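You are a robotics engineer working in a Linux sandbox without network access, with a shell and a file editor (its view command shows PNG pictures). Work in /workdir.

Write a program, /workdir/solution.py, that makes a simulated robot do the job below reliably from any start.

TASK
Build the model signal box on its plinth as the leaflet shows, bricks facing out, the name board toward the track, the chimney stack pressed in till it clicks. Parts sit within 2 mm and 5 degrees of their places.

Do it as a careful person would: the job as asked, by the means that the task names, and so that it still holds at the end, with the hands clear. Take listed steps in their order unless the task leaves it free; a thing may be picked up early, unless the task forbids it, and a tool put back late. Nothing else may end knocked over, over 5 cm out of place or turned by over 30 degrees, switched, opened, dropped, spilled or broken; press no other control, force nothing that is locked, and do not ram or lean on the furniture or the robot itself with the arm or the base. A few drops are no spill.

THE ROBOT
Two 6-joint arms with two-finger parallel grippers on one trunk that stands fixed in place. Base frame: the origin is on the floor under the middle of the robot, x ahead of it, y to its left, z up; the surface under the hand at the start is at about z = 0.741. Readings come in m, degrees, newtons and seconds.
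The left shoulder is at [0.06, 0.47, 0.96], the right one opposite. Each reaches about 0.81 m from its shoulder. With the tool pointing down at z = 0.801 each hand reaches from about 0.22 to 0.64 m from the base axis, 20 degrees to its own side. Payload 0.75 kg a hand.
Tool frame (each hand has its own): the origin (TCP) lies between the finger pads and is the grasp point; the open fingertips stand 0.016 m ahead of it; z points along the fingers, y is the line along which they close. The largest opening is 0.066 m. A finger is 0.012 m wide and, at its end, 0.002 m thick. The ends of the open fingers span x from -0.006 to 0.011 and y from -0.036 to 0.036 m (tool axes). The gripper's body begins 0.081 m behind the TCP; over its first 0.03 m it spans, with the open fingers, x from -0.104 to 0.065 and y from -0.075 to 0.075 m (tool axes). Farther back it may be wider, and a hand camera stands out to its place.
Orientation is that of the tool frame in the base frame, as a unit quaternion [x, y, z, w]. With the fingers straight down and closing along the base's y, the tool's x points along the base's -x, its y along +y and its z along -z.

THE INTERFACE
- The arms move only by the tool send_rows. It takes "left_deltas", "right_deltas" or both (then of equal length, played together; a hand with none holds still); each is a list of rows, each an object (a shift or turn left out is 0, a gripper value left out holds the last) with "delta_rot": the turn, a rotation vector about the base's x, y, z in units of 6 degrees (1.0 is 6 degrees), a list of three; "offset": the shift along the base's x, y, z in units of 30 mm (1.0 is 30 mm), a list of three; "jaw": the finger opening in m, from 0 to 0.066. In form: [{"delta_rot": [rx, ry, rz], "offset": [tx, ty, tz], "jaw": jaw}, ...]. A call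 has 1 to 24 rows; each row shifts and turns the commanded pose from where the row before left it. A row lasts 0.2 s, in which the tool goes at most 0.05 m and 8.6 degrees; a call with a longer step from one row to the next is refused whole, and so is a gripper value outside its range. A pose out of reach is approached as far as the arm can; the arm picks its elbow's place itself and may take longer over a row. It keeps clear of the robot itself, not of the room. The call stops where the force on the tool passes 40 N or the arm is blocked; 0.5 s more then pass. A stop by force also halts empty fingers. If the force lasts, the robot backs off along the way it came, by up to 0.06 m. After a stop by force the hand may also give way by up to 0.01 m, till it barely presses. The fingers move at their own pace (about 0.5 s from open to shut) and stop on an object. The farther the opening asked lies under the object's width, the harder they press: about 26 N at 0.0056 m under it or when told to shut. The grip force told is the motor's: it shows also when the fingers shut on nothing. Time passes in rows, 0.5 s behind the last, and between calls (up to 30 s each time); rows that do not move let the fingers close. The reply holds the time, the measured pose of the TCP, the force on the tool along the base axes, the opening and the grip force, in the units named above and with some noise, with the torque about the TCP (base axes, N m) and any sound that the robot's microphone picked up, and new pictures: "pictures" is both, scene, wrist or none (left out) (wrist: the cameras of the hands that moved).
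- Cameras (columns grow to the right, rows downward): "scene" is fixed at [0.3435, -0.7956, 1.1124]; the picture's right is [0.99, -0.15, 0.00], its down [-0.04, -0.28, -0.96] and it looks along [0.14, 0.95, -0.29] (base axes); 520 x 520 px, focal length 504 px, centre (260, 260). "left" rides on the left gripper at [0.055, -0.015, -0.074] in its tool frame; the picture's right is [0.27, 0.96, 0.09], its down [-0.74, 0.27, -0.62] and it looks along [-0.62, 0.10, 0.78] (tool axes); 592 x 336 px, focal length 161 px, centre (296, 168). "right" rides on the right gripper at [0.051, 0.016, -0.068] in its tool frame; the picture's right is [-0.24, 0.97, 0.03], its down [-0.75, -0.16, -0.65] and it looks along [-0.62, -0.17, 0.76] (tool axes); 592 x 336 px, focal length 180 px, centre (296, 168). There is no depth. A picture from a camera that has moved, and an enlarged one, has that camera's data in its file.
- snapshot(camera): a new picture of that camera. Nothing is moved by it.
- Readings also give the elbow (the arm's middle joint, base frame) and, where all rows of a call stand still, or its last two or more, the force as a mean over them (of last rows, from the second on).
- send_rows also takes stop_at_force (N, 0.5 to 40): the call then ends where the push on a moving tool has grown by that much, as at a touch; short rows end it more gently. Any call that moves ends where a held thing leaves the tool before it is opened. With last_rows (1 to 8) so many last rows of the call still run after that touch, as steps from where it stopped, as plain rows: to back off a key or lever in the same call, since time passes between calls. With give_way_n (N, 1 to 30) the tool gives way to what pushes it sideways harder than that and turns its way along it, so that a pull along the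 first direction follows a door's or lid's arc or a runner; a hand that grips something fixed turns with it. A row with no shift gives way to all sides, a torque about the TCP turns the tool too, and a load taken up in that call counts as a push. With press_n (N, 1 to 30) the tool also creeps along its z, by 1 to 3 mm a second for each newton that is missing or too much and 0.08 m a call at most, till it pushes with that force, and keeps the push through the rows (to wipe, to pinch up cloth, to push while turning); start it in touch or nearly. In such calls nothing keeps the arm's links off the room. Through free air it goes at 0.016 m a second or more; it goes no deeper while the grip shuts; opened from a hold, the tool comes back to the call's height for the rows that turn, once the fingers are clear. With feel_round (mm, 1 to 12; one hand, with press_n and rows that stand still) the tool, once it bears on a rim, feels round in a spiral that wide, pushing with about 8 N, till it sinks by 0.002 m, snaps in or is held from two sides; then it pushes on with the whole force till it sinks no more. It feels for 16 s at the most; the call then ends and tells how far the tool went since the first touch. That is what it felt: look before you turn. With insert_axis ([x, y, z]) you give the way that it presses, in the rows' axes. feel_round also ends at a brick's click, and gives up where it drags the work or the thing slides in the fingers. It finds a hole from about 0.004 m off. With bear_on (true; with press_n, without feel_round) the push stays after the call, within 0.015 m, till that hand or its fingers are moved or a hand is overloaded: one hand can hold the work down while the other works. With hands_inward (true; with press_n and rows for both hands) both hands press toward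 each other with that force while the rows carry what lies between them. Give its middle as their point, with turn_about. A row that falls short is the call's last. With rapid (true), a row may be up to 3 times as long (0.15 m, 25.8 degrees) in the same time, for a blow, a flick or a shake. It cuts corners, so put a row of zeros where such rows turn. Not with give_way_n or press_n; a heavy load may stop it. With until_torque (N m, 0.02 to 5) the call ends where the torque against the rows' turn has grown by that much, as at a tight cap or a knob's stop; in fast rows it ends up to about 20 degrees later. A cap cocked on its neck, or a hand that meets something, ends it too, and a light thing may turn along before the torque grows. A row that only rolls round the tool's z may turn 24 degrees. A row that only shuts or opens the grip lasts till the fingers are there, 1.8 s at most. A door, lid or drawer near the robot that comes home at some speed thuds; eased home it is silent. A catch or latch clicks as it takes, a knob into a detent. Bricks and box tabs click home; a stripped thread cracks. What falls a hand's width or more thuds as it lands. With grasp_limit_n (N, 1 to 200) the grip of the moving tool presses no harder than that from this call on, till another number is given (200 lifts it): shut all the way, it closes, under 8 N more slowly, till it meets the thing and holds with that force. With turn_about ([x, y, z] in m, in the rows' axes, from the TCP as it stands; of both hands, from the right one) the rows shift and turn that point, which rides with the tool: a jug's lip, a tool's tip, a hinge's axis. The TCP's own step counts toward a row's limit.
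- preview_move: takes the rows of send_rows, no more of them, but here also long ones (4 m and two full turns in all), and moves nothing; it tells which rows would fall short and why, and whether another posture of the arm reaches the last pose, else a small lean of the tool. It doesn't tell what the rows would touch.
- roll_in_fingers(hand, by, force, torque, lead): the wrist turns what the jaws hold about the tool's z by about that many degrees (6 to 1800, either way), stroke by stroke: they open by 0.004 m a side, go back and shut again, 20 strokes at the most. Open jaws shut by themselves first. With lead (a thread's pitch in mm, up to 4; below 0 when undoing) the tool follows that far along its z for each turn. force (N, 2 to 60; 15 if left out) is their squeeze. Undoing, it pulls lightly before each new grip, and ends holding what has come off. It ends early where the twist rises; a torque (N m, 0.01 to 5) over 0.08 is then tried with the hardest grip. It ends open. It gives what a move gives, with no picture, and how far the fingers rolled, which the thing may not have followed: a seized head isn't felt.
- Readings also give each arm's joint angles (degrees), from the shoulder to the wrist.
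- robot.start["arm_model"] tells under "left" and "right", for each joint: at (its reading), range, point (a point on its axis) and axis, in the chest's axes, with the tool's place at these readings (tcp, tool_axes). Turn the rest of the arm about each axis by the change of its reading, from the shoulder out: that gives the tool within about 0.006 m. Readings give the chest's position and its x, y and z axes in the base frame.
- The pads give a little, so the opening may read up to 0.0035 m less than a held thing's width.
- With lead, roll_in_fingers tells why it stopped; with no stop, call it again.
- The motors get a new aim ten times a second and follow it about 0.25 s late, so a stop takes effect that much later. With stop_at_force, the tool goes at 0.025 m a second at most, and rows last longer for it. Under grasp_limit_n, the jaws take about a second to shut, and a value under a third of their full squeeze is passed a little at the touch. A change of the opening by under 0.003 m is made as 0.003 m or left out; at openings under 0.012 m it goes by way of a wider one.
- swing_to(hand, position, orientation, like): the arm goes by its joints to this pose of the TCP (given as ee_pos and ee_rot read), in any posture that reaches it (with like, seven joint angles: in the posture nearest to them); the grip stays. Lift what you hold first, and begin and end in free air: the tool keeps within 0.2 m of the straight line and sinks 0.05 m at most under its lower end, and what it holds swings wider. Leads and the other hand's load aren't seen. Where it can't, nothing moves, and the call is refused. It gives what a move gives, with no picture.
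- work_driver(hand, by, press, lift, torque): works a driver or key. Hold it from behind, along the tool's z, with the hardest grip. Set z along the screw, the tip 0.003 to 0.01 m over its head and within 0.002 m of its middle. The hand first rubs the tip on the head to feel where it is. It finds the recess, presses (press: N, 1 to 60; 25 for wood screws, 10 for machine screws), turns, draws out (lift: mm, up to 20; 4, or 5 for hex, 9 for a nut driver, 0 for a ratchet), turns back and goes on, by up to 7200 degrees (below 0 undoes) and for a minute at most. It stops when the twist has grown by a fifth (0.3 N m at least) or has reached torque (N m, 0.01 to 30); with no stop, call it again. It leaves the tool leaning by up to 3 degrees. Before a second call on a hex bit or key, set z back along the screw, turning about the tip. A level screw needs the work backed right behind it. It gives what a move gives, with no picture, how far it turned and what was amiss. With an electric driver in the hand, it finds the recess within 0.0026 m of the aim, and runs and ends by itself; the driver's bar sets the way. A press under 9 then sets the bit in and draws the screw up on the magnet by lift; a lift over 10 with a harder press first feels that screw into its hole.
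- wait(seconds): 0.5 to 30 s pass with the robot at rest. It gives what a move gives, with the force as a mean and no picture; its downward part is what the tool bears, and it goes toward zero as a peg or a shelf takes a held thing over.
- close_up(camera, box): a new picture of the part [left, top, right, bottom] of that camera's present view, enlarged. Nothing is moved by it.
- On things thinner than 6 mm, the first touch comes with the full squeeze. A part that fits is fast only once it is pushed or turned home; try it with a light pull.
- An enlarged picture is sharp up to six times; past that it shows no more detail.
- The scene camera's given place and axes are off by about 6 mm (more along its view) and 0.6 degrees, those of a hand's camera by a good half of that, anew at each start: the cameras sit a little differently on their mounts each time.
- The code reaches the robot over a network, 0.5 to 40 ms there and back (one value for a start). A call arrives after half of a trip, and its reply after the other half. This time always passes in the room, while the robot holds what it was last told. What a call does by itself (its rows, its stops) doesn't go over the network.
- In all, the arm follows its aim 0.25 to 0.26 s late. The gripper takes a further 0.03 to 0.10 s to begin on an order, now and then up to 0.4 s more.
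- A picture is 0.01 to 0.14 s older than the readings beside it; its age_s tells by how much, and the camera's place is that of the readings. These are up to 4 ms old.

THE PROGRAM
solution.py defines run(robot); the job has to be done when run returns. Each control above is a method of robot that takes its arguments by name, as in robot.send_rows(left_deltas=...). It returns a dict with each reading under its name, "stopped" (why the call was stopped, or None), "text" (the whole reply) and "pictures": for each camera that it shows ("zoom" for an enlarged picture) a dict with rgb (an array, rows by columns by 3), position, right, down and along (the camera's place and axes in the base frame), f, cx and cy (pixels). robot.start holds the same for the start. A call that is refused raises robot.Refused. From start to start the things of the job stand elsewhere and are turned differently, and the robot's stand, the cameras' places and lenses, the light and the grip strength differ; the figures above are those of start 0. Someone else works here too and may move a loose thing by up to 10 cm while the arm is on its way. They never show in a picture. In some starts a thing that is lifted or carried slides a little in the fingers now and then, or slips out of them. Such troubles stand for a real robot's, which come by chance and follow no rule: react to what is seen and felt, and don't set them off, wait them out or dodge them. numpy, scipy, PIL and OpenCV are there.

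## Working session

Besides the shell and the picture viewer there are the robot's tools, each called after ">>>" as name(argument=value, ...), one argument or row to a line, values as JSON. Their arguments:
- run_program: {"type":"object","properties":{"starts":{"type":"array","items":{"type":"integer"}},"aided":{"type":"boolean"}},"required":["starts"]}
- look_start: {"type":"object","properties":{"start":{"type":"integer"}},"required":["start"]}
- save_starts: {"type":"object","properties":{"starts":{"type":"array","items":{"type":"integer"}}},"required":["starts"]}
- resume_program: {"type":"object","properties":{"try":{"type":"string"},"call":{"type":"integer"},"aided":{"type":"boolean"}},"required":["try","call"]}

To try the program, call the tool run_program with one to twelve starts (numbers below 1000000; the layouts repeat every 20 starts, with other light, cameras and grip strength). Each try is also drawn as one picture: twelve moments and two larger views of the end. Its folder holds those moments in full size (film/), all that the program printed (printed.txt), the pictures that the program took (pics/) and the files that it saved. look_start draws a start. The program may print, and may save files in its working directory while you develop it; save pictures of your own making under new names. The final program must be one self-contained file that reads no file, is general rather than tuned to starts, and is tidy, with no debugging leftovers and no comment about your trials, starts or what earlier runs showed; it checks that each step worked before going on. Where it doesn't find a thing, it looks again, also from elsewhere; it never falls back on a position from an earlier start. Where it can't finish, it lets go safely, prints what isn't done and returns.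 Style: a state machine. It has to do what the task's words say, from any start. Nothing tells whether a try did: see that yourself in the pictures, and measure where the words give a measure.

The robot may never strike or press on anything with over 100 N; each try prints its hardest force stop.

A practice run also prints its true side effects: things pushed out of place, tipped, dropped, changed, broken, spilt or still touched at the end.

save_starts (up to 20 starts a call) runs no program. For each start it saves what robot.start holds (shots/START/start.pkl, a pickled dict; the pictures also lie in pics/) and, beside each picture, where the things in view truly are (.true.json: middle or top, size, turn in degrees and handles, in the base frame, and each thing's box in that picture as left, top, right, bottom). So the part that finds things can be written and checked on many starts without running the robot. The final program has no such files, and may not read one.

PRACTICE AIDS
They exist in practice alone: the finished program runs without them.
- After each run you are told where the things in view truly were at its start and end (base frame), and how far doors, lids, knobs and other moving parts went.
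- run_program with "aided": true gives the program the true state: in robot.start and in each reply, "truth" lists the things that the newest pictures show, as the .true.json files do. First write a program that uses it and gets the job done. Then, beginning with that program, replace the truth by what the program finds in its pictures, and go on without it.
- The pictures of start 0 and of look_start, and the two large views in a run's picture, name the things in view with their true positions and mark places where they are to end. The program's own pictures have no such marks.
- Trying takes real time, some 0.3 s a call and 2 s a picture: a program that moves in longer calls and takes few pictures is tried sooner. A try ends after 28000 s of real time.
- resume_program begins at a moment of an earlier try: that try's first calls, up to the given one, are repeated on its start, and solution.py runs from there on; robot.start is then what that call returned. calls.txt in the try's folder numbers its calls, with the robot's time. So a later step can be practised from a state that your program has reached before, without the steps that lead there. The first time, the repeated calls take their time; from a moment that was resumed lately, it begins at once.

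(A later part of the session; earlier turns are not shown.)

```bash
cd /workdir && cat src/80_hands.py src/90_job.py
```

```text
# ---------------------------------------------------------------------------------------------
# Handling the parts
# ---------------------------------------------------------------------------------------------

class Hands:
    """Picks parts up, measures them in the fingers and puts them down."""

    LIGHT_GRIP = 4    # newtons

    def __init__(self, rig, finder):
        self.rig, self.site, self.cameras, self.finder = rig, rig.site, rig.cameras, finder

    def _approach(self, arm, body, orientation):
        """Brings the arm's camera near a body, with the tool turned like that."""
        relief = self.site.relief()
        for distance in range(int(110 + body.shape.radius), 400, 15):
            tool = arm.sight_pose(body.middle, orientation, distance)
            if self.rig.room_at(arm, tool, relief):
                return self.rig.travel(arm, tool)
        self.rig.travel(arm, shift(Z * 70) @ orientation)

    @staticmethod
    def _lower(arm, tool, heights):
        """Comes down to these heights above a pose, learning the arm's lag at each."""
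        for height in heights:
            goal = shift(Z * height) @ tool
            arm.follow([goal], pace=max(apart(arm.tool, goal) / 6, 1.5), learn=min(height / 20, 0.6))
            trace('lower', height, tw(inv(shift(goal[:3, 3])) @ arm.tool @ inv(pose(goal[:3, :3]))), arm.lift)

    @staticmethod
    def rise(arm):
        start = arm.tool
        arm.follow([shift(Z * 25) @ start], pace=4, rest=0)
        arm.follow([shift(Z * 70) @ start], pace=10)

    @staticmethod
    def _close(plan, grip):
        """Shuts the fingers on a part at that pose among them and tells whether they have it; if not, they open again."""
        plan.arm.grip(0)
        trace('closed', plan.arm.opening, plan.width)
        widest = plan.width + 3.5 + angle(squaring(STILL, grip), STILL) / 2
        if min(0.8 * plan.width, plan.width - 2.2) < plan.arm.opening < widest:
            return True
        plan.arm.grip(plan.opening)
        return False

    def pick(self, name, plan, wary):
        """Takes the part. If wary, it gives up at the least doubt that the part is still in its place. A standing
        wall is righted and drawn out of its rack with a light grip, so as not to jolt the board; for a lying
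        one, the fingers go down till they touch the ground."""
        arm, body = plan.arm, self.site.parts[name]
        taking, standing = inv(body.T) @ plan.pick, name in WALLS and body.T[2, 2] > 0.99

        def goal():
            righting = about(apply(body.T, Z * 4), inv(facing(0, body.T[:3, 2]))) if standing else STILL
            return righting @ body.T @ taking

        self._approach(arm, body, goal())
        arm.grip(WIDE_OPEN)
        first = self.cameras.close_on(arm.name, body.surroundings(10))
        if not self.finder.refine(name, [first], 8) and wary:
            raise Trouble(f'the {name} is no longer where it was')
        self.rig.travel(arm, shift(Z * 45) @ goal())
        self._lower(arm, goal(), (28,))
        if not self.finder.refine(name, [first, self.cameras.close_on(arm.name, body.surroundings(6))], 2) and wary:
            raise Trouble(f'the {name} is no longer where it was')
        arm.grip(plan.opening)
        self._lower(arm, goal(), (16, 6, -2 if name in WALLS and not standing else 0))
        arm.grip(0, self.LIGHT_GRIP)
        trace('light', arm.opening, arm.reply[arm.name + '_gripper_force'])
        grip = inv(arm.tool) @ goal() @ inv(taking)
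        if standing:
            arm.follow([shift(Z * 14) @ arm.tool], pace=2)
        if not self._close(plan, grip):
            self.rise(arm)
            raise Trouble(f'the fingers did not close on the {name}')
        self.rig.load = Load(arm, name, body.shape, arm.opening + 1, grip)
        del self.site.parts[name]
        self.rise(arm)
        self.measure_aloft()
        trace('grip vs plan', tw(self.rig.load.grip @ taking), 'askew', angle(squaring(STILL, self.rig.load.grip), STILL), arm.reply[arm.name + '_gripper_force'])

    def _measure(self, views, spread, doubt):
        """Corrects the pose of the part in the fingers, in which it may have slid and turned. Tells whether
        the views show that clearly."""
        load = self.rig.load
        if not load.held:
            raise Trouble(f'the {load.name} has slipped out of the fingers')
        body, pinch = load.body, load.arm.tool @ shift(-Z * 4) @ turn(X, -90)
        if load.askew:
            starts = [start @ squaring(load.arm.tool, body.T, share) for share in np.linspace(0, 1, 5)
                      for start in grid(pinch, 0, 1, range(-16, 17, 8))]
            body = body.moved(scan(views, [body], starts, grid(pinch, 5, 1, (-3, 0, 3), (-1.5, 0, 1.5)), 1.2)[0][1])
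        terms = views, [body], self.site.bodies(), [Freedom([body], pinch, spread), *unsteady(views[1:], doubt)]
        fit = best_fit(nudges(pinch, spread[0]), *terms)
        for enough, reach, turns in ((0.8, 6, range(-8, 9, 8)), (0.65, 16, range(-88, 89, 8))):
            if fit.share < enough:
                found = scan(views, [body], grid(pinch, 0, 1, turns), grid(pinch, reach, 1, (-3, 0, 3)), 1.2)
                fit = best_fit([fit.motion, *(motion for _, motion in found[:3])], *terms)
        trace('measure', fit.share, np.array([fit.share_of(v) for v in views]), sweep(views, [body.moved(fit.motion)], STILL[None], 1.2, self.site.bodies())[0], fit.x[0] * [1, 1, 1, 57, 57, 57])
        show('held', [v.moved(fit.motion_of(v)) for v in views], [body.moved(fit.motion), *self.site.building])
        if fit.share > 0.52:
            load.grip = inv(load.arm.tool) @ fit.motion @ body.T
        return fit.share > 0.52

    def measure_aloft(self):
        load = self.rig.load
        self._measure([self.cameras.close_on(camera, load.body.surroundings(8)) for camera in (load.arm.name, 'scene')],
                      (2, 2, 1.5, 3, 3, 5), 1.5)

    def show_face(self):
        """Turns the outer face of the held wall toward the scene camera, which tells its top from its foot."""
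        rig, load = self.rig, self.rig.load
        poses = held_aloft(self.site, load.shape, inv(load.grip))
        showing = poses[:, :3, 1] @ unit(self.site.board.middle - self.cameras.scene_pose[:3, 3])
        rig.travel(load.arm, load.tool_for(poses[np.argmin(Planner.strain(load.arm, load.tool_for(poses)) - 12 * showing)]))
        self.measure_aloft()
        views, qualities = [self.cameras.close_on('scene', load.body.surroundings(8))], []
        flips = STILL, about(load.shape.middle * Z, turn(Y, 180))
        for body in (Body(load.shape, load.body.T @ flip) for flip in flips):
            fit = best_fit(nudges(body.T, 2), views, [body], [], [Freedom([body], shift(body.middle), np.full(6, 1.5))])
            qualities.append(fit.share + sweep(views, [body.moved(fit.motion)], STILL[None], 0.8, blend=(1, 1))[0])
        load.grip = load.grip @ flips[np.argmax(qualities)]
        trace('face', np.array(qualities), showing.max())
        show('face', views, [load.body])

    def measure_at_seat(self):
        """Finds anew where the building stands and how the held part lies against it."""
        load = self.rig.load
        seat = Body(load.shape, self.site.seat(load.name))
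        points = np.r_[load.body.surroundings(4), seat.surroundings(25 - seat.shape.radius / 3)]
        views = self.finder.views_at_seat(load.arm, points)
        self.finder.track(views, [load.body])
        if not self._measure(views, (1.5, 1.5, 0.7, 2, 1, 3), 0.25):
            raise Trouble(f'it is not clear how the {load.name} lies in the fingers')

    def release(self, T, gap):
        """Lets go of the part, which should come to rest at that pose."""
        load = self.rig.load
        load.arm.grip(load.arm.opening + 1 + gap)
        self.rig.load = None
        self.finder.note(load.name, T)
        self.rise(load.arm)
        load.arm.grip(WIDE_OPEN)

    def set_down(self, T):
        load = self.rig.load
        self.rig.travel(load.arm, shift(Z * 45) @ load.tool_for(T))
        self._lower(load.arm, load.tool_for(T), (25,))
        self.measure_aloft()
        self._lower(load.arm, shift(-Z * 0.7) @ load.tool_for(T), (14, 6, 0))
        self.release(T, 8)

    def hand_over(self, meeting):
        rig, load, plan = self.rig, self.rig.load, meeting.taker
        giver, taker, taking = load.arm, plan.arm, inv(meeting.T) @ plan.pick
        rig.travel(giver, load.tool_for(meeting.T))
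        self.measure_aloft()
        rig.cross(taker, load.body.T @ taking @ shift(-Z * 110))
        for short in (60, 35):
            taker.follow([load.body.T @ taking @ shift(-Z * short)], pace=6, learn=0.5)
        body = load.body
        view = self.cameras.close_on(taker.name, body.surroundings(10))
        fit = best_fit(nudges(body.T, 2), [view], [body], [], [Freedom([body], shift(body.middle), np.repeat((2, 0.3), 3))])
        show('meeting', [view], [body.moved(fit.motion)])
        trace('meeting', fit.share, fit.x[0])
        if fit.share > 0.55:
            taker.bias = inv(fit.motion)
        taker.grip(plan.opening)
        for short in (22, 12, 0):
            taker.follow([body.T @ taking @ shift(-Z * short)], pace=2, learn=short / 50)
            trace('reach', tw(inv(body.T @ taking) @ taker.tool))
        leaving, grip = taker, inv(taker.tool) @ body.T
        if self._close(plan, grip):
            rig.load, leaving = Load(taker, load.name, load.shape, taker.opening + 1, grip), giver
            giver.grip(load.width + 14)
        leaving.follow(between(leaving.tool, leaving.tool @ shift(-Z * 110), 4), pace=8)
        leaving.grip(WIDE_OPEN)
        rig.park(leaving)
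        if leaving is taker:
            raise Trouble(f'the other hand did not get hold of the {load.name}')
        self.measure_aloft()

    def press(self, name, hardest):
        """Pushes straight down on the top of a part with the shut fingers, harder and harder, till it
        clicks. Gives the arm that did it."""
        body = self.site.parts[name]
        top = apply(body.T, Z * body.shape.high[2])
        arm, tool = Planner(self.site, self.rig.arms.values(), name).touch(top)
        touching = inv(shift(top)) @ tool
        self.rig.travel(arm, shift(Z * 40) @ tool)
        self.rig.post_watcher(arm, top[None])
        self._lower(arm, tool, (24,))
        self.finder.seated(name, arm)
        if body.T[2, 2] < 0.98 or apart(body.T, self.site.seat(name)) > PARTS[name].depth:
            raise Trouble(f'the {name} does not stand in its socket')
        arm.grip(0)
        tool = shift(apply(body.T, Z * body.shape.high[2])) @ touching
        for _ in range(4):
            self._lower(arm, tool, (14, 8, 4, -1.5))
            if np.linalg.norm((arm.tool - tool)[:2, 3]) < 1.6:
                arm.bear_down(hardest)
                break
            arm.follow([shift(Z * 22) @ arm.tool], pace=4)
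        self.rise(arm)
        arm.grip(WIDE_OPEN)
        return arm


class Insertion:
    """Feeds the held part into its seat: tilted, one corner first, and only then upright.
    All poses here are in the seat's axes."""

    def __init__(self, hands, way):
        self.hands, self.site, self.load, self.way = hands, hands.site, hands.rig.load, way
        self.name, self.arm, self.part = self.load.name, self.load.arm, PARTS[self.load.name]
        self.rim = self.part.depth * self.site.scale
        self.foot = np.array([(1, 1, 0), (1, -1, 0), (-1, 1, 0), (-1, -1, 0)]) \
            * (*np.multiply(way.corner, self.part.foot), 0) * self.site.scale
        self.onward = np.multiply(way.corner, np.sign(self.part.inset))

    @property
    def now(self):
        return inv(self.site.seat(self.name)) @ self.load.body.T @ inv(self.way.fold)

    @property
    def depths(self):
        """How far each corner of the foot is under the rim; the first is the one that leads."""
        return self.rim - apply(self.now, self.foot)[:, 2]

    @property
    def to_go(self):
        """How far the leading corner still is from the seat's corner, in x and y."""
        return (self.foot[0] - apply(self.now, self.foot[0]))[:2] * self.onward

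    def _entry(self, height):
        return entry_pose(self.part, self.site.scale, self.way.corner, height)

    def _tool_for(self, T):
        return self.load.tool_for(self.site.seat(self.name) @ T @ self.way.fold)

    def _go(self, *poses, pace=1.0, learn=0.0):
        self.arm.follow([self._tool_for(T) for T in poses], pace, learn=learn)
        self._tell('go', poses[-1])

    def _tell(self, tag, T=None):
        trace('  ', tag, tw(self.now)[2:], 'togo', self.to_go, 'depths', self.depths,
              *(() if T is None else ('err', self.now[:3, 3] - T[:3, 3])), 'Fz', self.arm.lift)

    def _look(self):
        self.hands.measure_at_seat()
        self._tell('SEEN')

    def hover(self):
        self.hands.rig.travel(self.arm, self._tool_for(self._entry(32)))
        self.hands.rig.post_watcher(self.arm, apply(self.site.seat(self.name), self.foot + Z * (self.rim + 8)))

    def attempt(self):
        """Tells whether the part got deep enough to be let go; if not, it is lifted out again."""
        self._go(self._entry(18), pace=3, learn=0.7)
        self._go(self._entry(11), pace=2, learn=0.4)
        self._look()
        if self._land() and self._slide_in() and self._sink():
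            return True
        self._go(shift(Z * (max(self.depths.max(), 0) + 8)) @ self.now, self._entry(26), pace=2)
        return False

    def _astray(self):
        return self.depths[0] < 0.6 and (self.to_go < -0.3).any()

    def _land(self):
        for height in (7, 4.5, 2.5):
            self._go(self._entry(height), learn=0.25)
        for height in (-1.2, -2, -2.8):
            if self.depths[0] < 0.8 and not (height < -1.5 and self._astray()):
                self._go(self._entry(height))
        return not self._astray() and (self.to_go < np.abs(self.part.inset) * 1.5 + 1.4).all()

    def _slide_in(self):
        """Nudges the leading corner into the seat's, bearing down lightly, till the whole foot drops in.
        In a direction in which the foot is already caught, the push stays light."""
        for _ in range(3):
            beyond = np.full(2, 0.4)
            for _ in range(4):
                if self.depths.min() > 1 or self._astray():
                    break
                aside = (np.abs(self.part.inset) + beyond) * self.onward
                self._go(shift((*aside, 0)) @ self._entry(-max(self.depths[0], 0) - 1.8), pace=0.5)
                beyond += 0.3 + 0.5 * np.clip(self.to_go, -0.4, 1)
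                beyond = np.minimum(beyond, np.where(self.depths[[2, 1]] > 1.5, 1.5, 3))
            self._look()
            if self.depths.min() > 0.6 or self._astray():
                break
        return self.depths.min() > 0.1

    def _sink(self):
        """Rights the part and lowers it. Where it sticks, the push is eased and its pose measured anew."""
        shortfall, stalls = self.way.shortfall, 0
        while stalls < 3:
            upright, before = angle(self.now, STILL) < 2, self.now[2, 3]
            while True:
                stride = 7 if upright and self.depths.min() > 3 else 4
                goal = max(self.now[2, 3] - stride, shortfall - 0.5)
                self._go(shift(Z * goal), pace=1.5)
                if not upright or goal < shortfall or self.now[2, 3] > goal + 3:
                    break
            self._look()
            if self.now[2, 3] < min(shortfall + 3, self.rim - 2) and angle(self.now, STILL) < 4:
                return True
            if self.depths.min() < 0:
                break
            stalls += self.now[2, 3] > before - 1
        return False


# ---------------------------------------------------------------------------------------------
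# The job
# ---------------------------------------------------------------------------------------------

class State(enum.Enum):
    CALIBRATE = enum.auto()
    SURVEY = enum.auto()
    INSPECT = enum.auto()
    PICK = enum.auto()
    CARRY = enum.auto()
    SET_DOWN = enum.auto()
    HAND_OVER = enum.auto()
    INSERT = enum.auto()
    PRESS = enum.auto()
    CHECK = enum.auto()
    RECOVER = enum.auto()
    FINISH = enum.auto()


class Job:
    """The state machine. Each state is a method that does its step and names the next state."""

    MOST_TROUBLES = 8    # with any one part

    def __init__(self, robot):
        self.site = Site()
        self.rig = Rig(robot, self.site)
        self.finder = Finder(self.rig)
        self.hands = Hands(self.rig, self.finder)
        self.planner = self.step = self.worker = None
        self.troubles = 0

    @property
    def name(self):
        """The part whose turn it is."""
        return next((name for name in PARTS if name not in self.site.built), None)

    @property
    def clicked(self):
        return any(arm.clicks for arm in self.rig.arms.values())

    def run(self, state=State.CALIBRATE):
        while state:
            watch(self, state)
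            try:
                state = getattr(self, state.name.lower())()
            except Trouble as trouble:
                print(f'{state.name}: {trouble}')
                trace('TROUBLE', trouble)
                self.troubles += 1
                if state is State.FINISH:
                    break
                state = State.RECOVER if self.troubles < self.MOST_TROUBLES else State.FINISH
        missing = [name for name in PARTS if name not in self.site.built]
        print('Not done: ' + ', '.join(missing) if missing else 'The signal box is built.')

    def calibrate(self):
        self.rig.calibrate()
        self.finder.survey(PARTS)
        return State.SURVEY

    def survey(self):
        self.finder.take_stock()
        self.finder.survey([self.name])
        if self.name not in self.site.parts:
            self.troubles += 2
            raise Trouble(f'the {self.name} is nowhere to be seen')
        return State.INSPECT

    def inspect(self):
        self.finder.inspect(self.name)
        self.planner = Planner(self.site, self.rig.arms.values(), self.name)
        self.step = self.planner.plan(self.site.parts[self.name].T)
        if not self.step:
            raise Trouble(f'neither hand can take the {self.name}')
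        trace('=====', self.name, self.step.arm.name, self.step.cost, 'lean', np.degrees(np.arccos(-self.step.pick[2, 2])), 'cant', np.degrees(np.arcsin(self.step.pick[2, 1])), (inv(self.site.parts[self.name].T) @ self.step.pick)[:3, 3])
        return State.PICK

    def pick(self):
        fallen = self.name in WALLS and self.site.parts[self.name].T[2, 1] > 0.5
        self.hands.pick(self.name, self.step, self.troubles % 2 == 0)
        if fallen:
            self.hands.show_face()
        return State.CARRY

    def carry(self):
        """Decides where the part goes from the grasp that it has come to be in."""
        if self.finder.find_ground():
            self.planner = Planner(self.site, self.rig.arms.values(), self.name)
        load = self.rig.load
        hold = load.arm, inv(load.grip), load.width
        self.step = None if load.failures > 1 else cheapest(self.planner.ways(*hold))
        if not self.step or self.step.cost > Planner.FAIR:
            self.step = cheapest([self.step, self.planner.stopover(*hold), self.planner.meeting(*hold)])
        if not self.step:
            raise Trouble(f'the {self.name} can not be put anywhere as it is held')
        trace('carry', type(self.step).__name__, self.step.cost)
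        return {Way: State.INSERT, Stopover: State.SET_DOWN, Meeting: State.HAND_OVER}[type(self.step)]

    def set_down(self):
        self.hands.set_down(self.step.T)
        return State.INSPECT

    def hand_over(self):
        self.hands.hand_over(self.step)
        return State.CARRY

    def insert(self):
        load = self.rig.load
        ways, self.worker = self.planner.ways(load.arm, inv(load.grip), load.width), load.arm
        for arm in self.rig.arms.values():
            arm.clicks = 0
        Insertion(self.hands, ways[0]).hover()
        for attempt in range(6):
            way = ways[attempt // 2 % len(ways)]
            trace('-- attempt', attempt, way.corner, way.shortfall, len(ways))
            if Insertion(self.hands, way).attempt():
                self.hands.release(self.site.seat(self.name) @ way.fold, Planner.RELEASE)
                return State.PRESS if self.name == 'chimney' else State.CHECK
        raise Trouble(f'the {self.name} does not go in')

    def press(self):
        for hardest in (20, 28, 36):
            self.worker = self.hands.press(self.name, hardest)
            if self.clicked:
                return State.CHECK
        raise Trouble(f'the {self.name} does not click')

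    def check(self):
        if not (self.finder.seated(self.name, self.worker) or self.finder.seated(self.name)):
            raise Trouble(f'the {self.name} does not sit right')
        self.site.built.append(self.name)
        self.troubles = 0
        return State.SURVEY if self.name else State.FINISH

    def recover(self):
        load = self.rig.load
        if not self.rig.calibrated:
            return State.CALIBRATE
        if load:
            self.hands.rise(load.arm)
            load.arm.grip(0)
            if load.held:
                load.failures += 1
                self.hands.measure_aloft()
                self.planner = Planner(self.site, self.rig.arms.values(), self.name)
                return State.CARRY
            self.finder.lose(load.name, load.body)
            self.rig.load = None
        self.rig.park_all()
        for arm in self.rig.arms.values():
            arm.grip(WIDE_OPEN)
        return State.SURVEY

    def finish(self):
        load = self.rig.load
        if load and load.held and (stopover := self.planner.stopover(load.arm, inv(load.grip), load.width)):
            self.hands.set_down(stopover.T)
        self.rig.park_all()


def run(robot):
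    Job(robot).run()
```

```bash
cd /workdir && ./build.sh e6; cat build.sh; cat src/72_search.py src/75_find.py
```

```text
#!/bin/sh
cd /workdir; cat src/*.py dev/common.py dev/harness.py dev/$1.py > solution.py; python -m py_compile solution.py


# ---------------------------------------------------------------------------------------------
# Finding the parts
# ---------------------------------------------------------------------------------------------

@dataclasses.dataclass
class Match:
    """A pose in which the pictures may show a part, and how well they do."""

    quality: float
    name: str
    T: np.ndarray
    views: list

    def __lt__(self, other):
        return self.quality < other.quality


def jitters(centre, size):
    """Many small motions round a point, of up to some times `size` millimetres; the first is none."""
    draws = np.random.default_rng(0).normal(size=(700, 6)) * np.linspace(0, size, 700)[:, None]
    motions = np.tile(STILL, (len(draws), 1, 1))
    motions[:, :3, :3], motions[:, :3, 3] = Rotation.from_rotvec(draws[:, 3:] * 0.07).as_matrix(), draws[:, :3]
    return shift(centre) @ motions @ shift(-centre)


class Search:
    """Looks for loose parts in what some views show besides the bodies that are known."""

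    CELL, LEVELS = 3, (2.0, 8.0, 18.0, 36.0)
    LEANS = [turn(axis, degrees) for axis in (X, Y) for degrees in (-55, -28, 28, 55)]

    def __init__(self, site, views, known):
        self.site, self.views, self.known = site, views, known
        grounds = [site.board, *site.building]
        for view in views:
            view.mask([body for body in known if body not in grounds], grounds)

    def _on_ground(self, points):
        """The points of the table, the board, the plinth or its floor that lie under these."""
        site, heights = self.site, self.site.T[2, 3] + self.site.board.shape.low[2]
        decks = [(site.parts[name], site.shapes[name].high[2]) for name in site.storeys[:1]]
        for body, top in ((site.board, 0), (site.plinth, GROUND * site.scale), *decks):
            heights = np.where(body.spans(points), body.T[2, 3] + top, heights)
        return points * (1, 1, 0) + np.multiply.outer(heights, Z)

    def _stances(self, name, yaws, leans=(STILL,)):
        """The poses in which a part touches the ground with its middle over the origin."""
        shape = self.site.shapes[name]
        for (k, rest), lean, yaw in itertools.product(enumerate(resting_turns(name)), leans, yaws):
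            if k or yaw < 360 / PARTS[name].folds:
                T = turn(Z, yaw) @ lean @ rest @ shift(-shape.middle)
                yield shift(-Z * apply(T, shape.corners)[:, 2].min()) @ T

    def _likeness(self, shape, points):
        """How much each point has the shape's colours from all sides, from 0 to 1."""
        materials = np.flatnonzero(np.bincount(shape.materials) > 0.08 * len(shape.materials))
        total, weight = 0, 0.6
        for view in self.views:
            small, share = view.reduced(2), 0.3 if view.camera == 'scene' else 1
            evidence = np.max([small.evidence(2 * k + side) for k in materials for side in (0, 1)], 0)
            values = sample(np.dstack([np.clip(evidence + 0.6, 0, 1) * small.free, small.free]), small.project(points))
            total, weight = total + share * values[..., 0], weight + share * values[..., 1]
        return (total / weight) ** 2

    def spots(self, name, count):
        """The places where something of about the part's colours and outline stands."""
        def cells(xs, ys):
            return np.stack(np.meshgrid(np.arange(*xs, self.CELL), np.arange(*ys, self.CELL), self.LEVELS), -1)

        shape = self.site.shapes[name]
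        area = cells((-450, 450), (-210, 280))
        points = self._on_ground(apply(self.site.T, area)) + area * Z
        likeness, rating = self._likeness(shape, points), -1
        half = (shape.radius // self.CELL + 3) * self.CELL
        near = cells((-half, half + 1), (-half, half + 1))
        for T in self._stances(name, range(0, 360, 10 if shape.radius > 45 else 20)):
            inside = Body(shape, T).distance(near.reshape(-1, 3)).reshape(near.shape[:3]) < 1.5
            hull = ConvexHull(apply(T, shape.corners)).equations
            around = np.abs((near @ hull[:, :3].T + hull[:, 3]).max(-1) - 7) < 3
            kernel = inside / inside.sum() - around / around.sum()
            rating = np.maximum(rating, sum(cv2.filter2D(likeness[..., k], -1, kernel[..., k]) for k in range(len(self.LEVELS))))
        places, spots = points[:, :, 1], []
        for _ in range(count):
            spots.append(places[np.unravel_index(rating.argmax(), rating.shape)])
            rating[np.linalg.norm(places - spots[-1], axis=-1) < 10 + shape.radius / 3] = -1
        return spots

    def _views_of(self, point):
        """The views that show a point best; of the scene camera, only one."""
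        def plainness(view):
            pixel = view.project(point)
            return view.sees(point[None], view.blockers)[0] - np.abs(pixel / view.size - 0.5).max()

        ranked = sorted((view for view in self.views if view.frames(point)), key=plainness, reverse=True)
        best = [view for view in ranked if view.camera != 'scene'][:4] + [view for view in ranked if view.camera == 'scene'][:1]
        for view in set(self.views) - set(best):
            view.forget()
        return best

    def _guesses(self, name, spot, leans):
        """Scores and poses of a part that rests on the ground near a spot, the best first."""
        shape, views, found = self.site.shapes[name], self._views_of(spot), []
        step = 1.5 + shape.radius / 25
        motions = grid(shift(spot), 7 + shape.radius / 10, step, (-10, 0, 10))
        motions[:, 2, 3] += self._on_ground(apply(motions, spot[None])[:, 0])[:, 2]
        central = motions[len(motions) // 2]
        for stance in self._stances(name, range(0, 360, 30), leans):
            T = shift((*spot[:2], 0)) @ stance
            scores = sweep(views, [Body(shape, central @ T)], motions @ inv(central), step, self.known)
            found.append((scores.max(), motions[scores.argmax()] @ T))
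        return sorted(found, key=lambda guess: -guess[0])

    def _polish(self, name, T):
        """The best match near a pose, in which the part may also lean."""
        body = Body(self.site.shapes[name], T)
        views = self._views_of(body.middle)
        for size in (3, 3, 2, 1.3, 0.8):
            body = body.moved(scan(views, [body], [STILL], jitters(body.middle, size), 1 + size / 2, self.known)[0][1])
        freedoms = [Freedom([body], shift(body.middle), (1, 1, 1, 4, 4, 4)), *unsteady(views)]
        fit = Fit(views, [body], self.known, freedoms, (4, 3, 2, 2))
        body, views = body.moved(fit.motion), [view.moved(fit.motion_of(view)) for view in views]
        score = sweep(views, [body], STILL[None], 1.2, self.known, (1, 1))[0]
        return Match(score + fit.share * min(len(views) / 2, 1), name, body.T, views)

    def _right_way_round(self, match, names):
        """Tells by the colours which way round the part lies, and which of the parts with that outline it is."""
        def colours(option):
            body = Body(self.site.shapes[option[0]], option[1])
            return sweep(match.views, [body], STILL[None], 0.8, self.known, (1, 0))[0] + 0.02 * body.T[2, 2]

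        middle = self.site.shapes[match.name].middle * Z
        poses = [match.T, *(match.T @ about(middle, turn(axis, 180)) for axis in (X, Y, Z))]
        name, T = max(itertools.product(names, poses), key=colours)
        return match if T is match.T and name == match.name else self._polish(name, T)

    def match(self, name, spots, twins, leans=(STILL,), hunches=()):
        """The best match near any of the spots, or of the poses given as hunches. It may turn out to be one
        of the part's twins."""
        guesses = [guess for spot in spots for guess in self._guesses(name, spot, leans)[:2 + len(leans)]]
        poses = [T for _, T in sorted(guesses, key=lambda guess: -guess[0])[:4 + len(leans)]]
        return self._right_way_round(max(self._polish(name, T) for T in (*hunches, *poses)), [name, *twins])


class Finder:
    """Keeps what is known of the parts' and the plinth's poses in line with the pictures."""

    PATCHES = [(x, y, 0) for x in (-340, -170, 0, 170, 340) for y in (-50, 140)]
    SIDES = np.array([(-0.3, -0.6, 1), (0.4, 0.4, 1)])
    EASIEST_FIRST = ('roof', 'floor', 'cabin', 'stairs', 'lever frame', 'stove', 'two-window wall', 'flue wall',
                     'desk', 'door wall', 'chimney', 'one-window wall')
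    SURE, FAIR = 1.3, 0.92    # qualities of a match
    SLIDING = (20, 20, 0.01, 0.01, 0.01, 8)

    def __init__(self, rig):
        self.rig, self.site, self.cameras = rig, rig.site, rig.cameras
        self.last_seen = {}      # of the parts that have been lost
        self.plainness = {}      # how well the scene camera has shown each part where it now is

    def views_of(self, points, distance, directions, past=()):
        return [self.cameras.close_on('scene', points),
                *(self.rig.look_at(points, direction, distance, past) for direction in directions)]

    # The loose parts

    def note(self, name, T):
        self.site.parts[name] = Body(self.site.shapes[name], T)
        self.plainness[name] = -1

    def lose(self, name, body):
        self.site.parts.pop(name, None)
        self.last_seen[name] = np.r_[body.middle[:2], self.site.T[2, 3]]

    def take_stock(self):
        """Has the scene camera look whether anything has been moved."""
        site = self.site
        self.rig.park_all()
        self.find_ground()
        for name in [name for name in site.parts if name not in site.built]:
            body = site.parts[name]
            view = self.cameras.close_on('scene', body.surroundings(30))
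            wobble = grid(facing(body.middle, view.T[:3, 2]), 4, 1)
            plainness = scan([view], [body], [STILL], wobble, 1.2, site.bodies(but=name))[0][0]
            trace('  stock', name, plainness, self.plainness[name])
            if plainness < self.plainness[name] - 0.25:
                self.lose(name, body)
            self.plainness[name] = plainness

    def survey(self, needed):
        """Looks for the parts that have been lost round where they were. For those that are needed, it goes on
        to look everywhere, and then again from other sides."""
        site = self.site
        while self.last_seen:
            self._seek(self._overview([self.last_seen.popitem()[1]], 135, self.SIDES))
        for sides in (self.SIDES, self.SIDES * (-2, 1, 1)):
            if set(needed) - set(site.parts):
                self._seek(self._overview(apply(site.T, self.PATCHES), 105, sides))

    def _overview(self, centres, half, sides):
        corners = list(itertools.product((-half, half), (-half, half), (-10, 30)))
        return [view for centre in centres for view in self.views_of(centre + corners, 300, sides @ self.site.T[:3, :3].T)]

    def _seek(self, views):
        """Looks in these views for all the parts that are missing; at a doubtful one, it looks closely."""
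        site = self.site
        wanted = [name for name in self.EASIEST_FIRST if name not in site.parts]
        while wanted:
            name, search = wanted[0], Search(site, views, site.bodies())
            spots, twins = search.spots(name, 8), self._twins(name, wanted)
            for _ in range(3):
                match = first = search.match(name, spots, twins)
                if 0.45 < match.quality < self.SURE:
                    match = self._examine(match.name, match.T, [name, *twins])
                trace('seek', name, match.name, first.quality, match.quality, apply(inv(site.T), match.T[:3, 3]))
                spots = [spot for spot in spots if Body(site.shapes[name], first.T).distance(spot[None])[0] > 12]
                if match.quality > self.FAIR:
                    self.note(name := match.name, match.T)
                    self.last_seen.pop(name, None)
                if name in site.parts or not spots:
                    break
            wanted.remove(name)

    @staticmethod
    def _twins(name, others):
        return [other for other in others if other != name and PARTS[other].foot == PARTS[name].foot]

    def _examine(self, name, T, twins):
        """The best match in close views of both faces of a part that is thought to be at this pose."""
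        site, body = self.site, Body(self.site.shapes[name], T)
        face = unit(T[:3, 1] * (1, 1, 0) + 0.01 * X)
        directions = [Z + sign * (0.9 * face + 0.35 * np.cross(Z, face)) for sign in (1, -1)]
        past = [other for other in site.building if other.distance(body.middle[None])[0] > 30]
        views = self.views_of(body.surroundings(18), 140 + body.shape.radius, directions, past)
        search = Search(site, views, site.bodies(but=name))
        match = search.match(name, [body.middle], twins, hunches=[T])
        if match.quality < self.SURE - 0.2:
            match = max(match, search.match(name, [body.middle], twins, Search.LEANS))
        show('examine', views, [Body(site.shapes[match.name], match.T)], site.bodies(but=name))
        return match

    def inspect(self, name):
        """Makes sure that a part is the one it was taken for, and finds just how it lies."""
        site = self.site
        twins = self._twins(name, set(site.parts) - set(site.built))
        match = self._examine(name, site.parts[name].T, twins)
        if match.name != name and match.quality > self.FAIR:
            elsewhere = site.parts[match.name].T
            self.note(match.name, match.T)
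            self.note(name, elsewhere)
            match = self._examine(name, elsewhere, twins)
        trace('inspect', name, match.name, match.quality, tw(inv(site.parts[name].T) @ match.T))
        if match.name != name or match.quality < self.FAIR:
            self.lose(name, site.parts[name])
            raise Trouble(f'the {name} is not where it was')
        self.note(name, match.T)

    def refine(self, name, views, reach):
        """Corrects the pose of a loose part as the last of the views has it, and tells whether it is there."""
        body, others = self.site.parts[name], self.site.bodies(but=name)
        found = scan(views, [body], [STILL], grid(shift(body.middle), reach, 1, range(-6, 7, 3)), 1.2, others)
        freedoms = [Freedom([body], shift(body.middle), (reach, reach, 0.7, 2, 2, 8)), *unsteady(views[:-1], 0.5)]
        fit = best_fit([STILL, found[0][1]], views, [body], others, freedoms)
        body.T = fit.motion @ body.T
        share, score = fit.share_of(views[-1]), sweep(views[-1:], [body], STILL[None], 1.2, others)[0]
        trace('refine', name, share, score, fit.x[0] * [1, 1, 1, 57, 57, 57])
        show('refine', views, [body], others)
        return share + score > 0.68

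    # The building

    def _slide(self, view, bodies, others):
        """How bodies have slid together, as a view of the scene camera has it."""
        anchor = bodies[0].T
        terms = [view], bodies, others, [Freedom(bodies, anchor, self.SLIDING)], (12, 8, 5, 3, 2)
        fit = best_fit(nudges(anchor, 4)[:5], *terms)
        if fit.share < 0.7:
            found = scan([view], bodies[:1], grid(anchor, 0, 1, range(-36, 37, 12)), grid(anchor, 110, 3, range(-6, 6, 2)),
                         3, [*bodies, *others])
            far = best_fit([nudge @ motion for _, motion in found[:2] for nudge in nudges(anchor, 4)[:5]], *terms)
            fit = far if far.share > fit.share + 0.08 else fit
        trace('  slide', len(bodies[0].shape.solids), fit.share, fit.x[0, [0, 1, 5]] * [1, 1, 57])
        return fit.motion if fit.share > 0.55 else STILL

    def _follow_building(self, view, others):
        motion = self._slide(view, self.site.building, others)
        for body in self.site.building:
            body.T = motion @ body.T

    def find_ground(self):
        """Follows the board, with all that lies on it, and the building; both slide easily. Tells whether they have."""
        site = self.site
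        board, before = site.board, site.plinth.T
        loose = [body for name, body in site.parts.items() if name not in site.built]
        motion = self._slide(self.cameras.close_on('scene', board.surroundings(20)), [board], site.building + loose)
        for body in (*(body for body in loose if board.spans(body.middle)), board):
            body.T = motion @ body.T
        self._follow_building(self.cameras.close_on('scene', site.plinth.surroundings(60)), loose)
        return max(apart(board.T, motion @ board.T) + 5 * angle(motion, STILL), apart(before, site.plinth.T)) > 4

    def views_at_seat(self, worker, points):
        """Views of these points, which lie at the building, from all the cameras that are in place."""
        wider = np.r_[points, self.site.ground_floor]
        others = ['scene', self.rig.watcher.name] if self.rig.watcher else ['scene']
        return [self.cameras.close_on(worker.name, points), *(self.cameras.close_on(name, wider) for name in others)]

    def _correct(self, view, motion):
        view.move(motion)
        if arm := self.rig.arms.get(view.camera):
            arm.bias = motion @ arm.bias

    def track(self, views, others):
        """Follows the plinth, and the storeys within their play. Corrects the views and the arms by the building."""
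        site, anchor = self.site, self.site.seat('floor')
        for view in sorted(views, key=lambda view: view.camera != 'scene'):
            if view.camera == 'scene':
                self._follow_building(view, others)
            elif (share := Fit([view], site.building, others, unsteady([view]), (8, 5, 3, 2)).share) < 0.85:
                anew = self.cameras.register([view], site.building, (4, 0.7), others)
                if anew.share > max(share + 0.04, 0.6) and anew.tally()[0] > 50:
                    trace('   anew', view.camera, share, anew.share, apply(anew.motion, anchor[:3, 3]) - anchor[:3, 3])
                    self._correct(view, inv(anew.motion))
        plays = [Freedom(site.stack(name), site.parts[name].T, (0.5, 0.5, 0.1, 0.1, 0.1, 0.5)) for name in site.storeys]
        fit = Fit(views, site.building, others, [Freedom(site.building, anchor, self.SLIDING), *plays, *unsteady(views)],
                  (8, 5, 3, 2))
        trace('slid', fit.share, fit.x[0, [0, 1, 5]] * [1, 1, 57], *(x for v in views for x in (fit.share_of(v), apply(fit.motion_of(v), anchor[:3, 3]) - anchor[:3, 3])), 'plays', *(tw(inv(site.seat(n)) @ site.parts[n].T)[:3] for n in site.storeys))
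        if fit.share < 0.55:
            show('lost', views, site.building)
            raise Trouble('the plinth is not to be seen clearly')
        for body in site.building:
            body.T = fit.motion_of(body) @ body.T
        for view in views:
            if fit.share_of(view) > 0.55:
                self._correct(view, fit.motion_of(view))

    def seated(self, name, worker=None):
        """Looks whether a part that was let go in its seat does sit there: from where the hands are if one has
        just worked there, else from new places."""
        site, body = self.site, self.site.parts[name]
        points = np.r_[body.surroundings(12), site.ground_floor[4:]]
        if worker:
            views = self.views_at_seat(worker, points)
        else:
            views = self.views_of(points, 230, np.array([(-0.7, -1, 0.8), (0.9, -0.5, 0.8)]) @ site.T[:3, :3].T)
        self.track(views, [body])
        others, seat = site.bodies(but=name), site.seat(name)
        body.T = min(seat @ PARTS[name].like_turns, key=lambda T: angle(T, body.T))
        lifts = np.arange(0, PARTS[name].depth + 2, 0.7)
        found = scan(views, [body], grid(seat, 0, 1, lifts=lifts[::6]), grid(seat, 1, 1, lifts=lifts[:6]), 1, others)
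        fit = best_fit([found[0][1], STILL], views, [body], others, [Freedom([body], body.T, (1, 1, 5, 3, 3, 2))])
        off = np.linalg.norm(apply(fit.motion, body.middle) - body.middle)
        body.T = fit.motion @ body.T
        score = sweep(views, [body], STILL[None], 1, others)[0]
        trace('SEATED', name, fit.share, score, fit.x[0] * [1, 1, 1, 57, 57, 57])
        show('seated', views, [body, *others[1:]])
        return fit.share > 0.5 and off < 1.9 and angle(fit.motion, STILL) < 4.5
```

```bash
cd /workdir && cat src/20_kit.py; ls runs/026_start77 | grep -v "^k" | tr '\n' ' ' | cut -c1-3000
```

```text
# ---------------------------------------------------------------------------------------------
# The kit at its full size. Each part has x along the track, y away from it and z up from its foot.
# ---------------------------------------------------------------------------------------------

BOX_X, BOX_Y, GROUND = -22, 13, 14     # middle of the building and top of the plinth
PIT = ((32.2, 78.8), (4.7, 21.3))
STOVE_SOCKET, DESK_SOCKET = ((-38.8, -25.2), (2.2, 15.8)), ((3.7, 24.3), (3.2, 15.8))
LEVER_SOCKET = ((-29.3, 17.3), (-15.8, -3.2))
CHIMNEY_SOCKET = ((-38.25, -25.75), (3.75, 16.25))

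# Redness, blueness and brightness of each material against the board's wood, then their spreads.
TONES = {
    'wood': (0, 0, 0, .03, .05, .17), 'table': (-.1, .21, -.08, .03, .04, .17),
    'rack': (.08, .03, -.5, .05, .06, .25), 'ballast': (-.1, .21, -.3, .04, .05, .2),
    'stone': (-.08, .16, -.05, .04, .05, .25), 'concrete': (-.09, .16, .08, .03, .04, .2),
    'grass': (-.4, -.2, -.46, .07, .08, .2), 'sleeper': (-.02, .17, -.65, .06, .05, .25),
    'steel': (-.1, .2, 0, .05, .06, .35), 'brick': (.22, .12, -.32, .13, .08, .26),
    'buff': (.06, .13, -.1, .04, .05, .2), 'plaster': (-.15, .33, .52, .03, .04, .17),
    'green': (-.38, 0, -.6, .16, .09, .25), 'deck': (.1, -.1, -.2, .05, .08, .2),
    'iron': (-.11, .26, -.92, .06, .08, .25), 'cream': (-.09, .11, .2, .04, .05, .27),
    'sign': (.3, .2, -.45, .2, .1, .3), 'slate': (-.2, .34, -.6, .04, .05, .2),
    'ridge': (.23, .17, -.39, .1, .08, .2), 'lead': (-.18, .33, -.15, .04, .06, .22),
    'tread': (.11, -.06, -.5, .09, .09, .38), 'walnut': (.11, .07, -.48, .08, .08, .23),
    'drawer': (.14, -.08, -.33, .06, .09, .26), 'paper': (-.11, .21, .35, .03, .03, .13),
    'pot': (.25, .03, -.35, .09, .11, .22), 'stack': (.24, .15, -.35, .15, .08, .24),
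    'yellow': (.03, -.4, -.1, .08, .35, .3), 'red': (.45, .25, -.45, .33, .2, .3),
    'blue': (-.3, .65, -.45, .22, .28, .3), 'shade': (-.08, .1, -1, .12, .1, .35),
    'finger': (-.14, .3, -.85, .06, .08, .4),
}
MATERIALS = list(TONES)
WOOD, TABLE, SLEEPER = map(MATERIALS.index, ('wood', 'table', 'sleeper'))
# Each material has two looks: lit from above, and darker and warmer on a side or in shadow.
LOOK_TONES = np.array([np.add(tone[:3], side) for tone in TONES.values() for side in (0, (.05, -.11, -.55))])
LOOK_SPREADS = np.array([np.multiply(tone[3:], side) for tone in TONES.values() for side in (1, 1.3)])


def mirrored(span):
    return (-span[1], -span[0]), span


def rack_solids():
    return [box((x - half, x + half), np.add(y, rail), (0, 9), 'rack') for rail in mirrored((2, 8))
            for x, y, half in ((-195, -32, 15), (-275, -32, 15), (-235, 48, 40), (-235, 118, 40))]


def plinth_solids():
    solids = [box(95, 57, (0, 8), 'stone'), *holed((-95, 95), (-57, 57), (8, GROUND), [PIT], 'ballast'),
              box(95, (42, 57), (GROUND, GROUND + 0.2), 'grass'),
              box((-63, 19), (-3, 29), (GROUND, GROUND + 0.1), 'concrete')]
    pier = (((41, 44.8), (12, 15.85)), ((41, 44.8), (20.15, 24)), ((44.8, 53), (15.85, 24)),
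            ((49.15, 53), (12, 15.85)))
    solids += [box(np.add(BOX_X, x), np.add(BOX_Y, y), (GROUND, 62), 'brick')
               for xs, ys in pier for x in mirrored(xs) for y in mirrored(ys)]
    solids += [box((x - 1.55, x + 1.6), (-53, -23), (GROUND, 14.6), 'sleeper', True)
               for x in -93 + 8.25 * np.arange(23)]
    return solids + [box(95, (y - 0.6, y + 0.6), (14.6, 16.3), 'steel', True) for y in (-46.75, -29.25)]


def window(x, z, half):
    panes = [box(np.add(x, xs), (-2, -1.9), np.add(z, zs), 'iron')
             for xs in mirrored((0.5, half - 0.9)) for zs in mirrored((0.5, half + 1))]
    stones = [box((x - half - 1.5, x + half + 1.5), (-2.7, -1.7), zs, 'stone', True)
              for zs in ((z - half - 4.5, z - half - 2.4), (z + half + 2, z + half + 5.4))]
    return [box((x - half, x + half), (-1.9, -1.7), (z - half - 2.4, z + half + 2), 'cream'),
            *panes, *stones]


def wall_solids(half, material, *fittings):
    return [box(half, 1.7, (0, 47.7), material), box(half - 4, (1.7, 1.8), (0, 47.7), 'plaster'), *fittings]


def floor_solids():
    sockets = [STOVE_SOCKET, DESK_SOCKET, LEVER_SOCKET]
    return [box(40.5, 15.5, (0, 6), 'shade'), box(53, 24, (6, 10), 'green'),
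            *holed((-48.7, 48.7), (-19.7, 19.7), (10, 16), sockets, 'deck'),
            *(box(*socket, (10, 10.1), 'iron') for socket in sockets)]


def cabin_solids():
    solids = []
    for zs, material in (((0, 18), 'cream'), ((18, 20), 'green'), ((43, 50), 'cream')):
        solids += holed((-52, 52), (-23, 23), zs, [((-49, 49), (-20, 20))], material)
    for ys in mirrored((20, 23.02)):
        solids += [box((x - 1.4, x + 1.4), ys, (0, 49.8), 'green') for x in (-30, -10, 10, 30)]
    for xs in mirrored((49, 52.02)):
        solids += [box(xs, ys, (0, 49.8), 'green') for ys in (1.5, *mirrored((20, 23.02)))]
    return solids + [box(32, (-24, -23), (6, 16), 'sign', True), box((52, 52.4), 8, (2, 42), 'green', True)]


def roof_solids():
    slopes = [(x, y, 10) for x in (-57, 57) for y in (-28, 28)] + [(-32, 0, 26), (32, 0, 26)]
    return [box(48, 19, (0, 6), 'shade'), box(57, 28, (6, 10), 'green'), Solid(slopes, 'slate'),
            box(33, 1.5, (25.2, 27.8), 'ridge'),
            *holed((-41.5, -22.5), (0.5, 19.5), (12, 33), [CHIMNEY_SOCKET], 'lead')]


def stair_solids():
    outline = ((-23, 6), (23, 6), (23, 10), (-13, 58), (-23, 58))
    solids = [box(23, 8, (0, 6), 'stone'), box((-23, -12), 6.5, (56.5, 58), 'tread')]
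    solids += [Solid([(x, y, z) for x, z in outline for y in ys], 'green') for ys in mirrored((6.5, 8))]
    flight = ((22, 6), (22.9, 10), (-12.2, 56.8), (-17, 56.8))
    return solids + [Solid([(x, y, z) for x, z in flight for y in (-6.5, 6.5)], 'tread')]


def lever_solids():
    solids = [box(23, 6, (0, 17), 'iron')]
    colours = 'yellow red red blue iron blue red yellow'.split()
    for x, colour in zip(np.linspace(-19, 19, 8), colours):
        solids += [box((x - 1, x + 1), 1.2, (17, 30), colour),
                   box((x - 0.7, x + 0.7), 0.7, (30, 35), 'steel')]
    return solids


def desk_solids():
    drawers = [box(8, ys, (z, z + 4.2), 'drawer') for ys in mirrored((6, 6.2)) for z in (9, 14, 19)]
    return [box(10, 6, (0, 25), 'walnut'), box(6, 4, (25, 25.3), 'paper'), *drawers]


def stove_solids():
    return [box(6.5, 6.5, (0, 7), 'iron'), drum(6.25, (7, 25), 'iron'), drum(2, (25, 40), 'iron')]


def chimney_solids():
    shaft = [(x * h, y * h, z) for x in (-1, 1) for y in (-1, 1) for h, z in ((5, 0), (6, 1), (6, 22.5))]
    return [Solid(shaft, 'stack'), box(7, 7, (22.5, 25), 'stone'), drum(2.6, (25, 33), 'pot')]


@dataclasses.dataclass(frozen=True)
class Part:
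    """How a part looks, where it goes and how it can be handled."""

    solids: list
    parent: str          # what it is seated in
    seat: np.ndarray     # its pose there
    depth: float         # how far it slides in
    foot: tuple          # half the length and width of what slides in
    grips: tuple         # closing axis, width and places at which it can be pinched
    rests: tuple         # the directions of the sides on which it can lie, but for its foot
    folds: int = 1       # it looks the same after this fraction of a turn
    early: float = 3     # how far short of its seat it may be let go
    inset: tuple = (2.2, 2.2)    # how far inside the seat's corner its lowest corner first dips in
    tilt: tuple = (8, 8)         # the slopes of its foot at that moment, in degrees
    skew: float = 0              # and by how many degrees its far end is turned away from that corner's side
    corners: tuple = ((1, 1), (1, -1), (-1, 1), (-1, -1))
    slant: float = 0             # how far it keeps off along x for each millimetre above its seat

    @property
    def like_turns(self):
        return [turn(Z, 360 * k / self.folds) for k in range(self.folds)]


def wall(half, x, y, yaw, *looks):
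    grips = [(Y, 3.4, [(a * half, 0, z) for a in (0, -0.25, 0.25) for z in (37, 42)]),
             (Z, 47.7, [(a * half, 0, 23.85) for a in (-0.6, 0.6)])]
    if 2 * half < 50:
        grips.append((X, 2 * half, [(0, 0, 23.85)]))
    return Part(wall_solids(half, *looks), 'plinth', shift((BOX_X + x, BOX_Y + y, GROUND)) @ turn(Z, yaw), 48,
                (half, 1.7), tuple(grips), (Y, -Y), early=18, inset=(1.3, 1.3), tilt=(90 / half, 9), skew=16 / half)


PARTS = {
    'flue wall': wall(44.3, 0, 18, 180, 'buff', box((26, 42), (-6, -1.7), (12, 47.7), 'buff')),
    'two-window wall': wall(44.3, 0, -18, 0, 'brick', *window(-20, 25.5, 8), *window(20, 25.5, 8)),
    'one-window wall': wall(15.3, 47, 0, 90, 'buff', *window(0, 29.5, 6)),
    'door wall': wall(15.3, -47, 0, -90, 'brick', box(8, (-2, -1.7), (0, 38), 'green'),
                      box(10, (-3.2, -1.7), (38, 43.1), 'stone', True)),
    'floor': Part(floor_solids(), 'plinth', shift((BOX_X, BOX_Y, 56)), 6, (40.5, 15.5),
                  ((Y, 48, [(0, 0, 8), (-15, 0, 8), (15, 0, 8)]),), (Z,), tilt=(1.8, 4)),
    'stairs': Part(stair_solids(), 'plinth', shift((55.5, 13, 8)), 6, (23, 8),
                   ((Y, 16, [(-11, 0, 32), (-14, 0, 44), (-2, 0, 22)]), (X, 46, [(0, 0, 6)])), (Y, -Y, -X),
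                   inset=(1.8, 2), tilt=(4, 7), corners=((1, 1), (1, -1)), slant=0.3),
    'desk': Part(desk_solids(), 'floor', shift((14, 9.5, 10)), 6, (10, 6),
                 ((Y, 12, [(0, 0, 17)]), (X, 20, [(0, 0, 17)])), (Y, X, Z), folds=2, tilt=(5, 8)),
    'stove': Part(stove_solids(), 'floor', shift((-32, 9, 10)), 6, (6.5, 6.5),
                  ((Y, 12.5, [(0, 0, 18)]), (X, 12.5, [(0, 0, 18)])), (Y,), folds=4),
    'lever frame': Part(lever_solids(), 'floor', shift((-6, -9.5, 10)), 6, (23, 6),
                        ((Y, 12, [(0, 0, 13), (-6, 0, 13), (8, 0, 13)]), (X, 46, [(0, 0, 13)])), (Y, -Y),
                        tilt=(2.5, 8)),
    'cabin': Part(cabin_solids(), 'floor', shift((0, 0, 10)), 6, (49, 20),
                  ((Y, 46, [(0, 0, 43), (-20, 0, 43), (20, 0, 43)]),
                   (X, 3, [(-50.5, 0, 44), (50.5, 0, 44)])),
                  (Y, -Y, Z), inset=(-2.2, -1.8), tilt=(1.5, 3.5), corners=((1, 1), (-1, 1))),
    'roof': Part(roof_solids(), 'cabin', shift((0, 0, 44)), 6, (48, 19),
                 ((Y, 56, [(0, 0, 8), (-15, 0, 8), (15, 0, 8)]), (Y, 38, [(-12, 0, 2), (12, 0, 2)])),
                 (Z + Y / 2, Z - Y / 2), inset=(1.5, 1.5), tilt=(1.5, 3.5)),
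    'chimney': Part(chimney_solids(), 'roof', shift((-32, 10, 26.7)), 6.3, (6, 6),
                    ((Y, 12, [(0, 0, 17)]), (X, 12, [(0, 0, 17)])), (Y,), folds=4, inset=(1.8, 1.8)),
}
WALLS = [name for name in PARTS if name.endswith('wall')]
GROUNDS = {'table': ([box(420, (-170, 240), (-12, -11), 'table')], 12),
           'board': ([box(320, (-102, 188), (-11, 0), 'wood'), *rack_solids()], 8),
           'plinth': (plinth_solids(), 3)}


@functools.cache
def full_size(name):
    return Shape(PARTS[name].solids, 1.2) if name in PARTS else Shape(*GROUNDS[name])
calls.txt film film.png log.pkl pics printed.txt solution.py trace.txt v0006_fingers.jpg v0066_fingers.jpg v0069_fingers.jpg v0072_fingers.jpg v0207_examine.jpg v0230_examine.jpg v0233_refine.jpg v0236_refine.jpg v0247_held.jpg v0258_held.jpg v0271_held.jpg v0278_held.jpg v0283_held.jpg v0292_held.jpg v0297_held.jpg v0304_seated.jpg v0333_examine.jpg v0337_refine.jpg v0340_refine.jpg v0351_held.jpg v0383_examine.jpg v0387_refine.jpg v0390_refine.jpg v0423_examine.jpg v0428_refine.jpg v0431_refine.jpg v0441_held.jpg v0445_held.jpg v0446_face.jpg v0452_held.jpg v0457_meeting.jpg v0469_held.jpg v0475_held.jpg v0480_meeting.jpg v0491_held.jpg v0502_held.jpg v0513_held.jpg v0518_held.jpg v0528_held.jpg v0535_seated.jpg v0560_examine.jpg v0566_refine.jpg v0569_refine.jpg v0580_held.jpg v0591_held.jpg v0604_held.jpg v0610_held.jpg v0615_held.jpg v0623_held.jpg v0630_seated.jpg v0652_examine.jpg v0655_refine.jpg v0658_refine.jpg v0668_held.jpg v0672_held.jpg v0673_face.jpg v0707_examine.jpg v0711_refine.jpg v0714_refine.jpg v0724_held.jpg v0732_held.jpg v0746_examine.jpg v0750_refine.jpg v0753_refine.jpg v0763_held.jpg v0768_held.jpg v0772_meeting.jpg v0784_held.jpg v0796_held.jpg v0807_held.jpg v0812_held.jpg v0821_held.jpg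 v0828_seated.jpg v0850_examine.jpg v0854_refine.jpg v0857_refine.jpg v0867_held.jpg v0903_examine.jpg v0906_refine.jpg v0909_refine.jpg v0919_held.jpg v0927_held.jpg v0945_examine.jpg v0948_refine.jpg v0951_refine.jpg v0961_held.jpg v0971_held.jpg v0982_held.jpg v0987_held.jpg v0991_held.jpg v0998_seated.jpg v1018_examine.jpg v1022_refine.jpg v1025_refine.jpg v1035_held.jpg v1065_examine.jpg v1069_refine.jpg v1072_refine.jpg v1082_held.jpg v1093_held.jpg v1104_held.jpg v1111_held.jpg v1118_held.jpg v1123_held.jpg v1130_seated.jpg v1149_examine.jpg v1152_refine.jpg v1155_refine.jpg v1165_held.jpg v1176_held.jpg v1186_held.jpg v1191_held.jpg v1198_seated.jpg v1215_examine.jpg v1218_refine.jpg v1221_refine.jpg v1231_held.jpg v1238_held.jpg v1251_examine.jpg v1255_refine.jpg v1258_refine.jpg v1268_held.jpg v1279_held.jpg v1291_held.jpg v1295_held.jpg v1300_held.jpg v1307_seated.jpg v1326_examine.jpg v1329_refine.jpg v1332_refine.jpg v1342_held.jpg v1353_held.jpg v1365_held.jpg v1370_held.jpg v1375_held.jpg v1382_seated.jpg v1400_examine.jpg v1404_refine.jpg v1407_refine.jpg v1417_held.jpg v1447_examine.jpg v1451_refine.jpg v1454_refine.jpg v1464_held.jpg v1470_held.jpg v1483_examine.jpg v1487_refine.jpg v1490_refine.jpg v1500_held.jpg v1511_held.jpg v1522_held.jpg v1529_held.jpg v1536_held.jpg v1542_held.jpg v1554_held.jpg v1558_held.jpg v1562_held.jpg v1566_held.jpg v1572_held.jpg v1583_held.jpg v1587_held.jpg v1594_seated.jpg v1616_examine.jpg v1620_refine.jpg v1623_refine.jpg v1633_held.jpg v1659_examine.jpg v1662_refine.jpg v1665_refine.jpg v1675_held.jpg v1686_held.jpg v1695_held.jpg v1699_held.jpg v1706_seated.jpg v1720_examine.jpg v1723_refine.jpg v1726_refine.jpg v1736_held.jpg v1746_held.jpg v1756_held.jpg v1761_held.jpg v1774_s
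```

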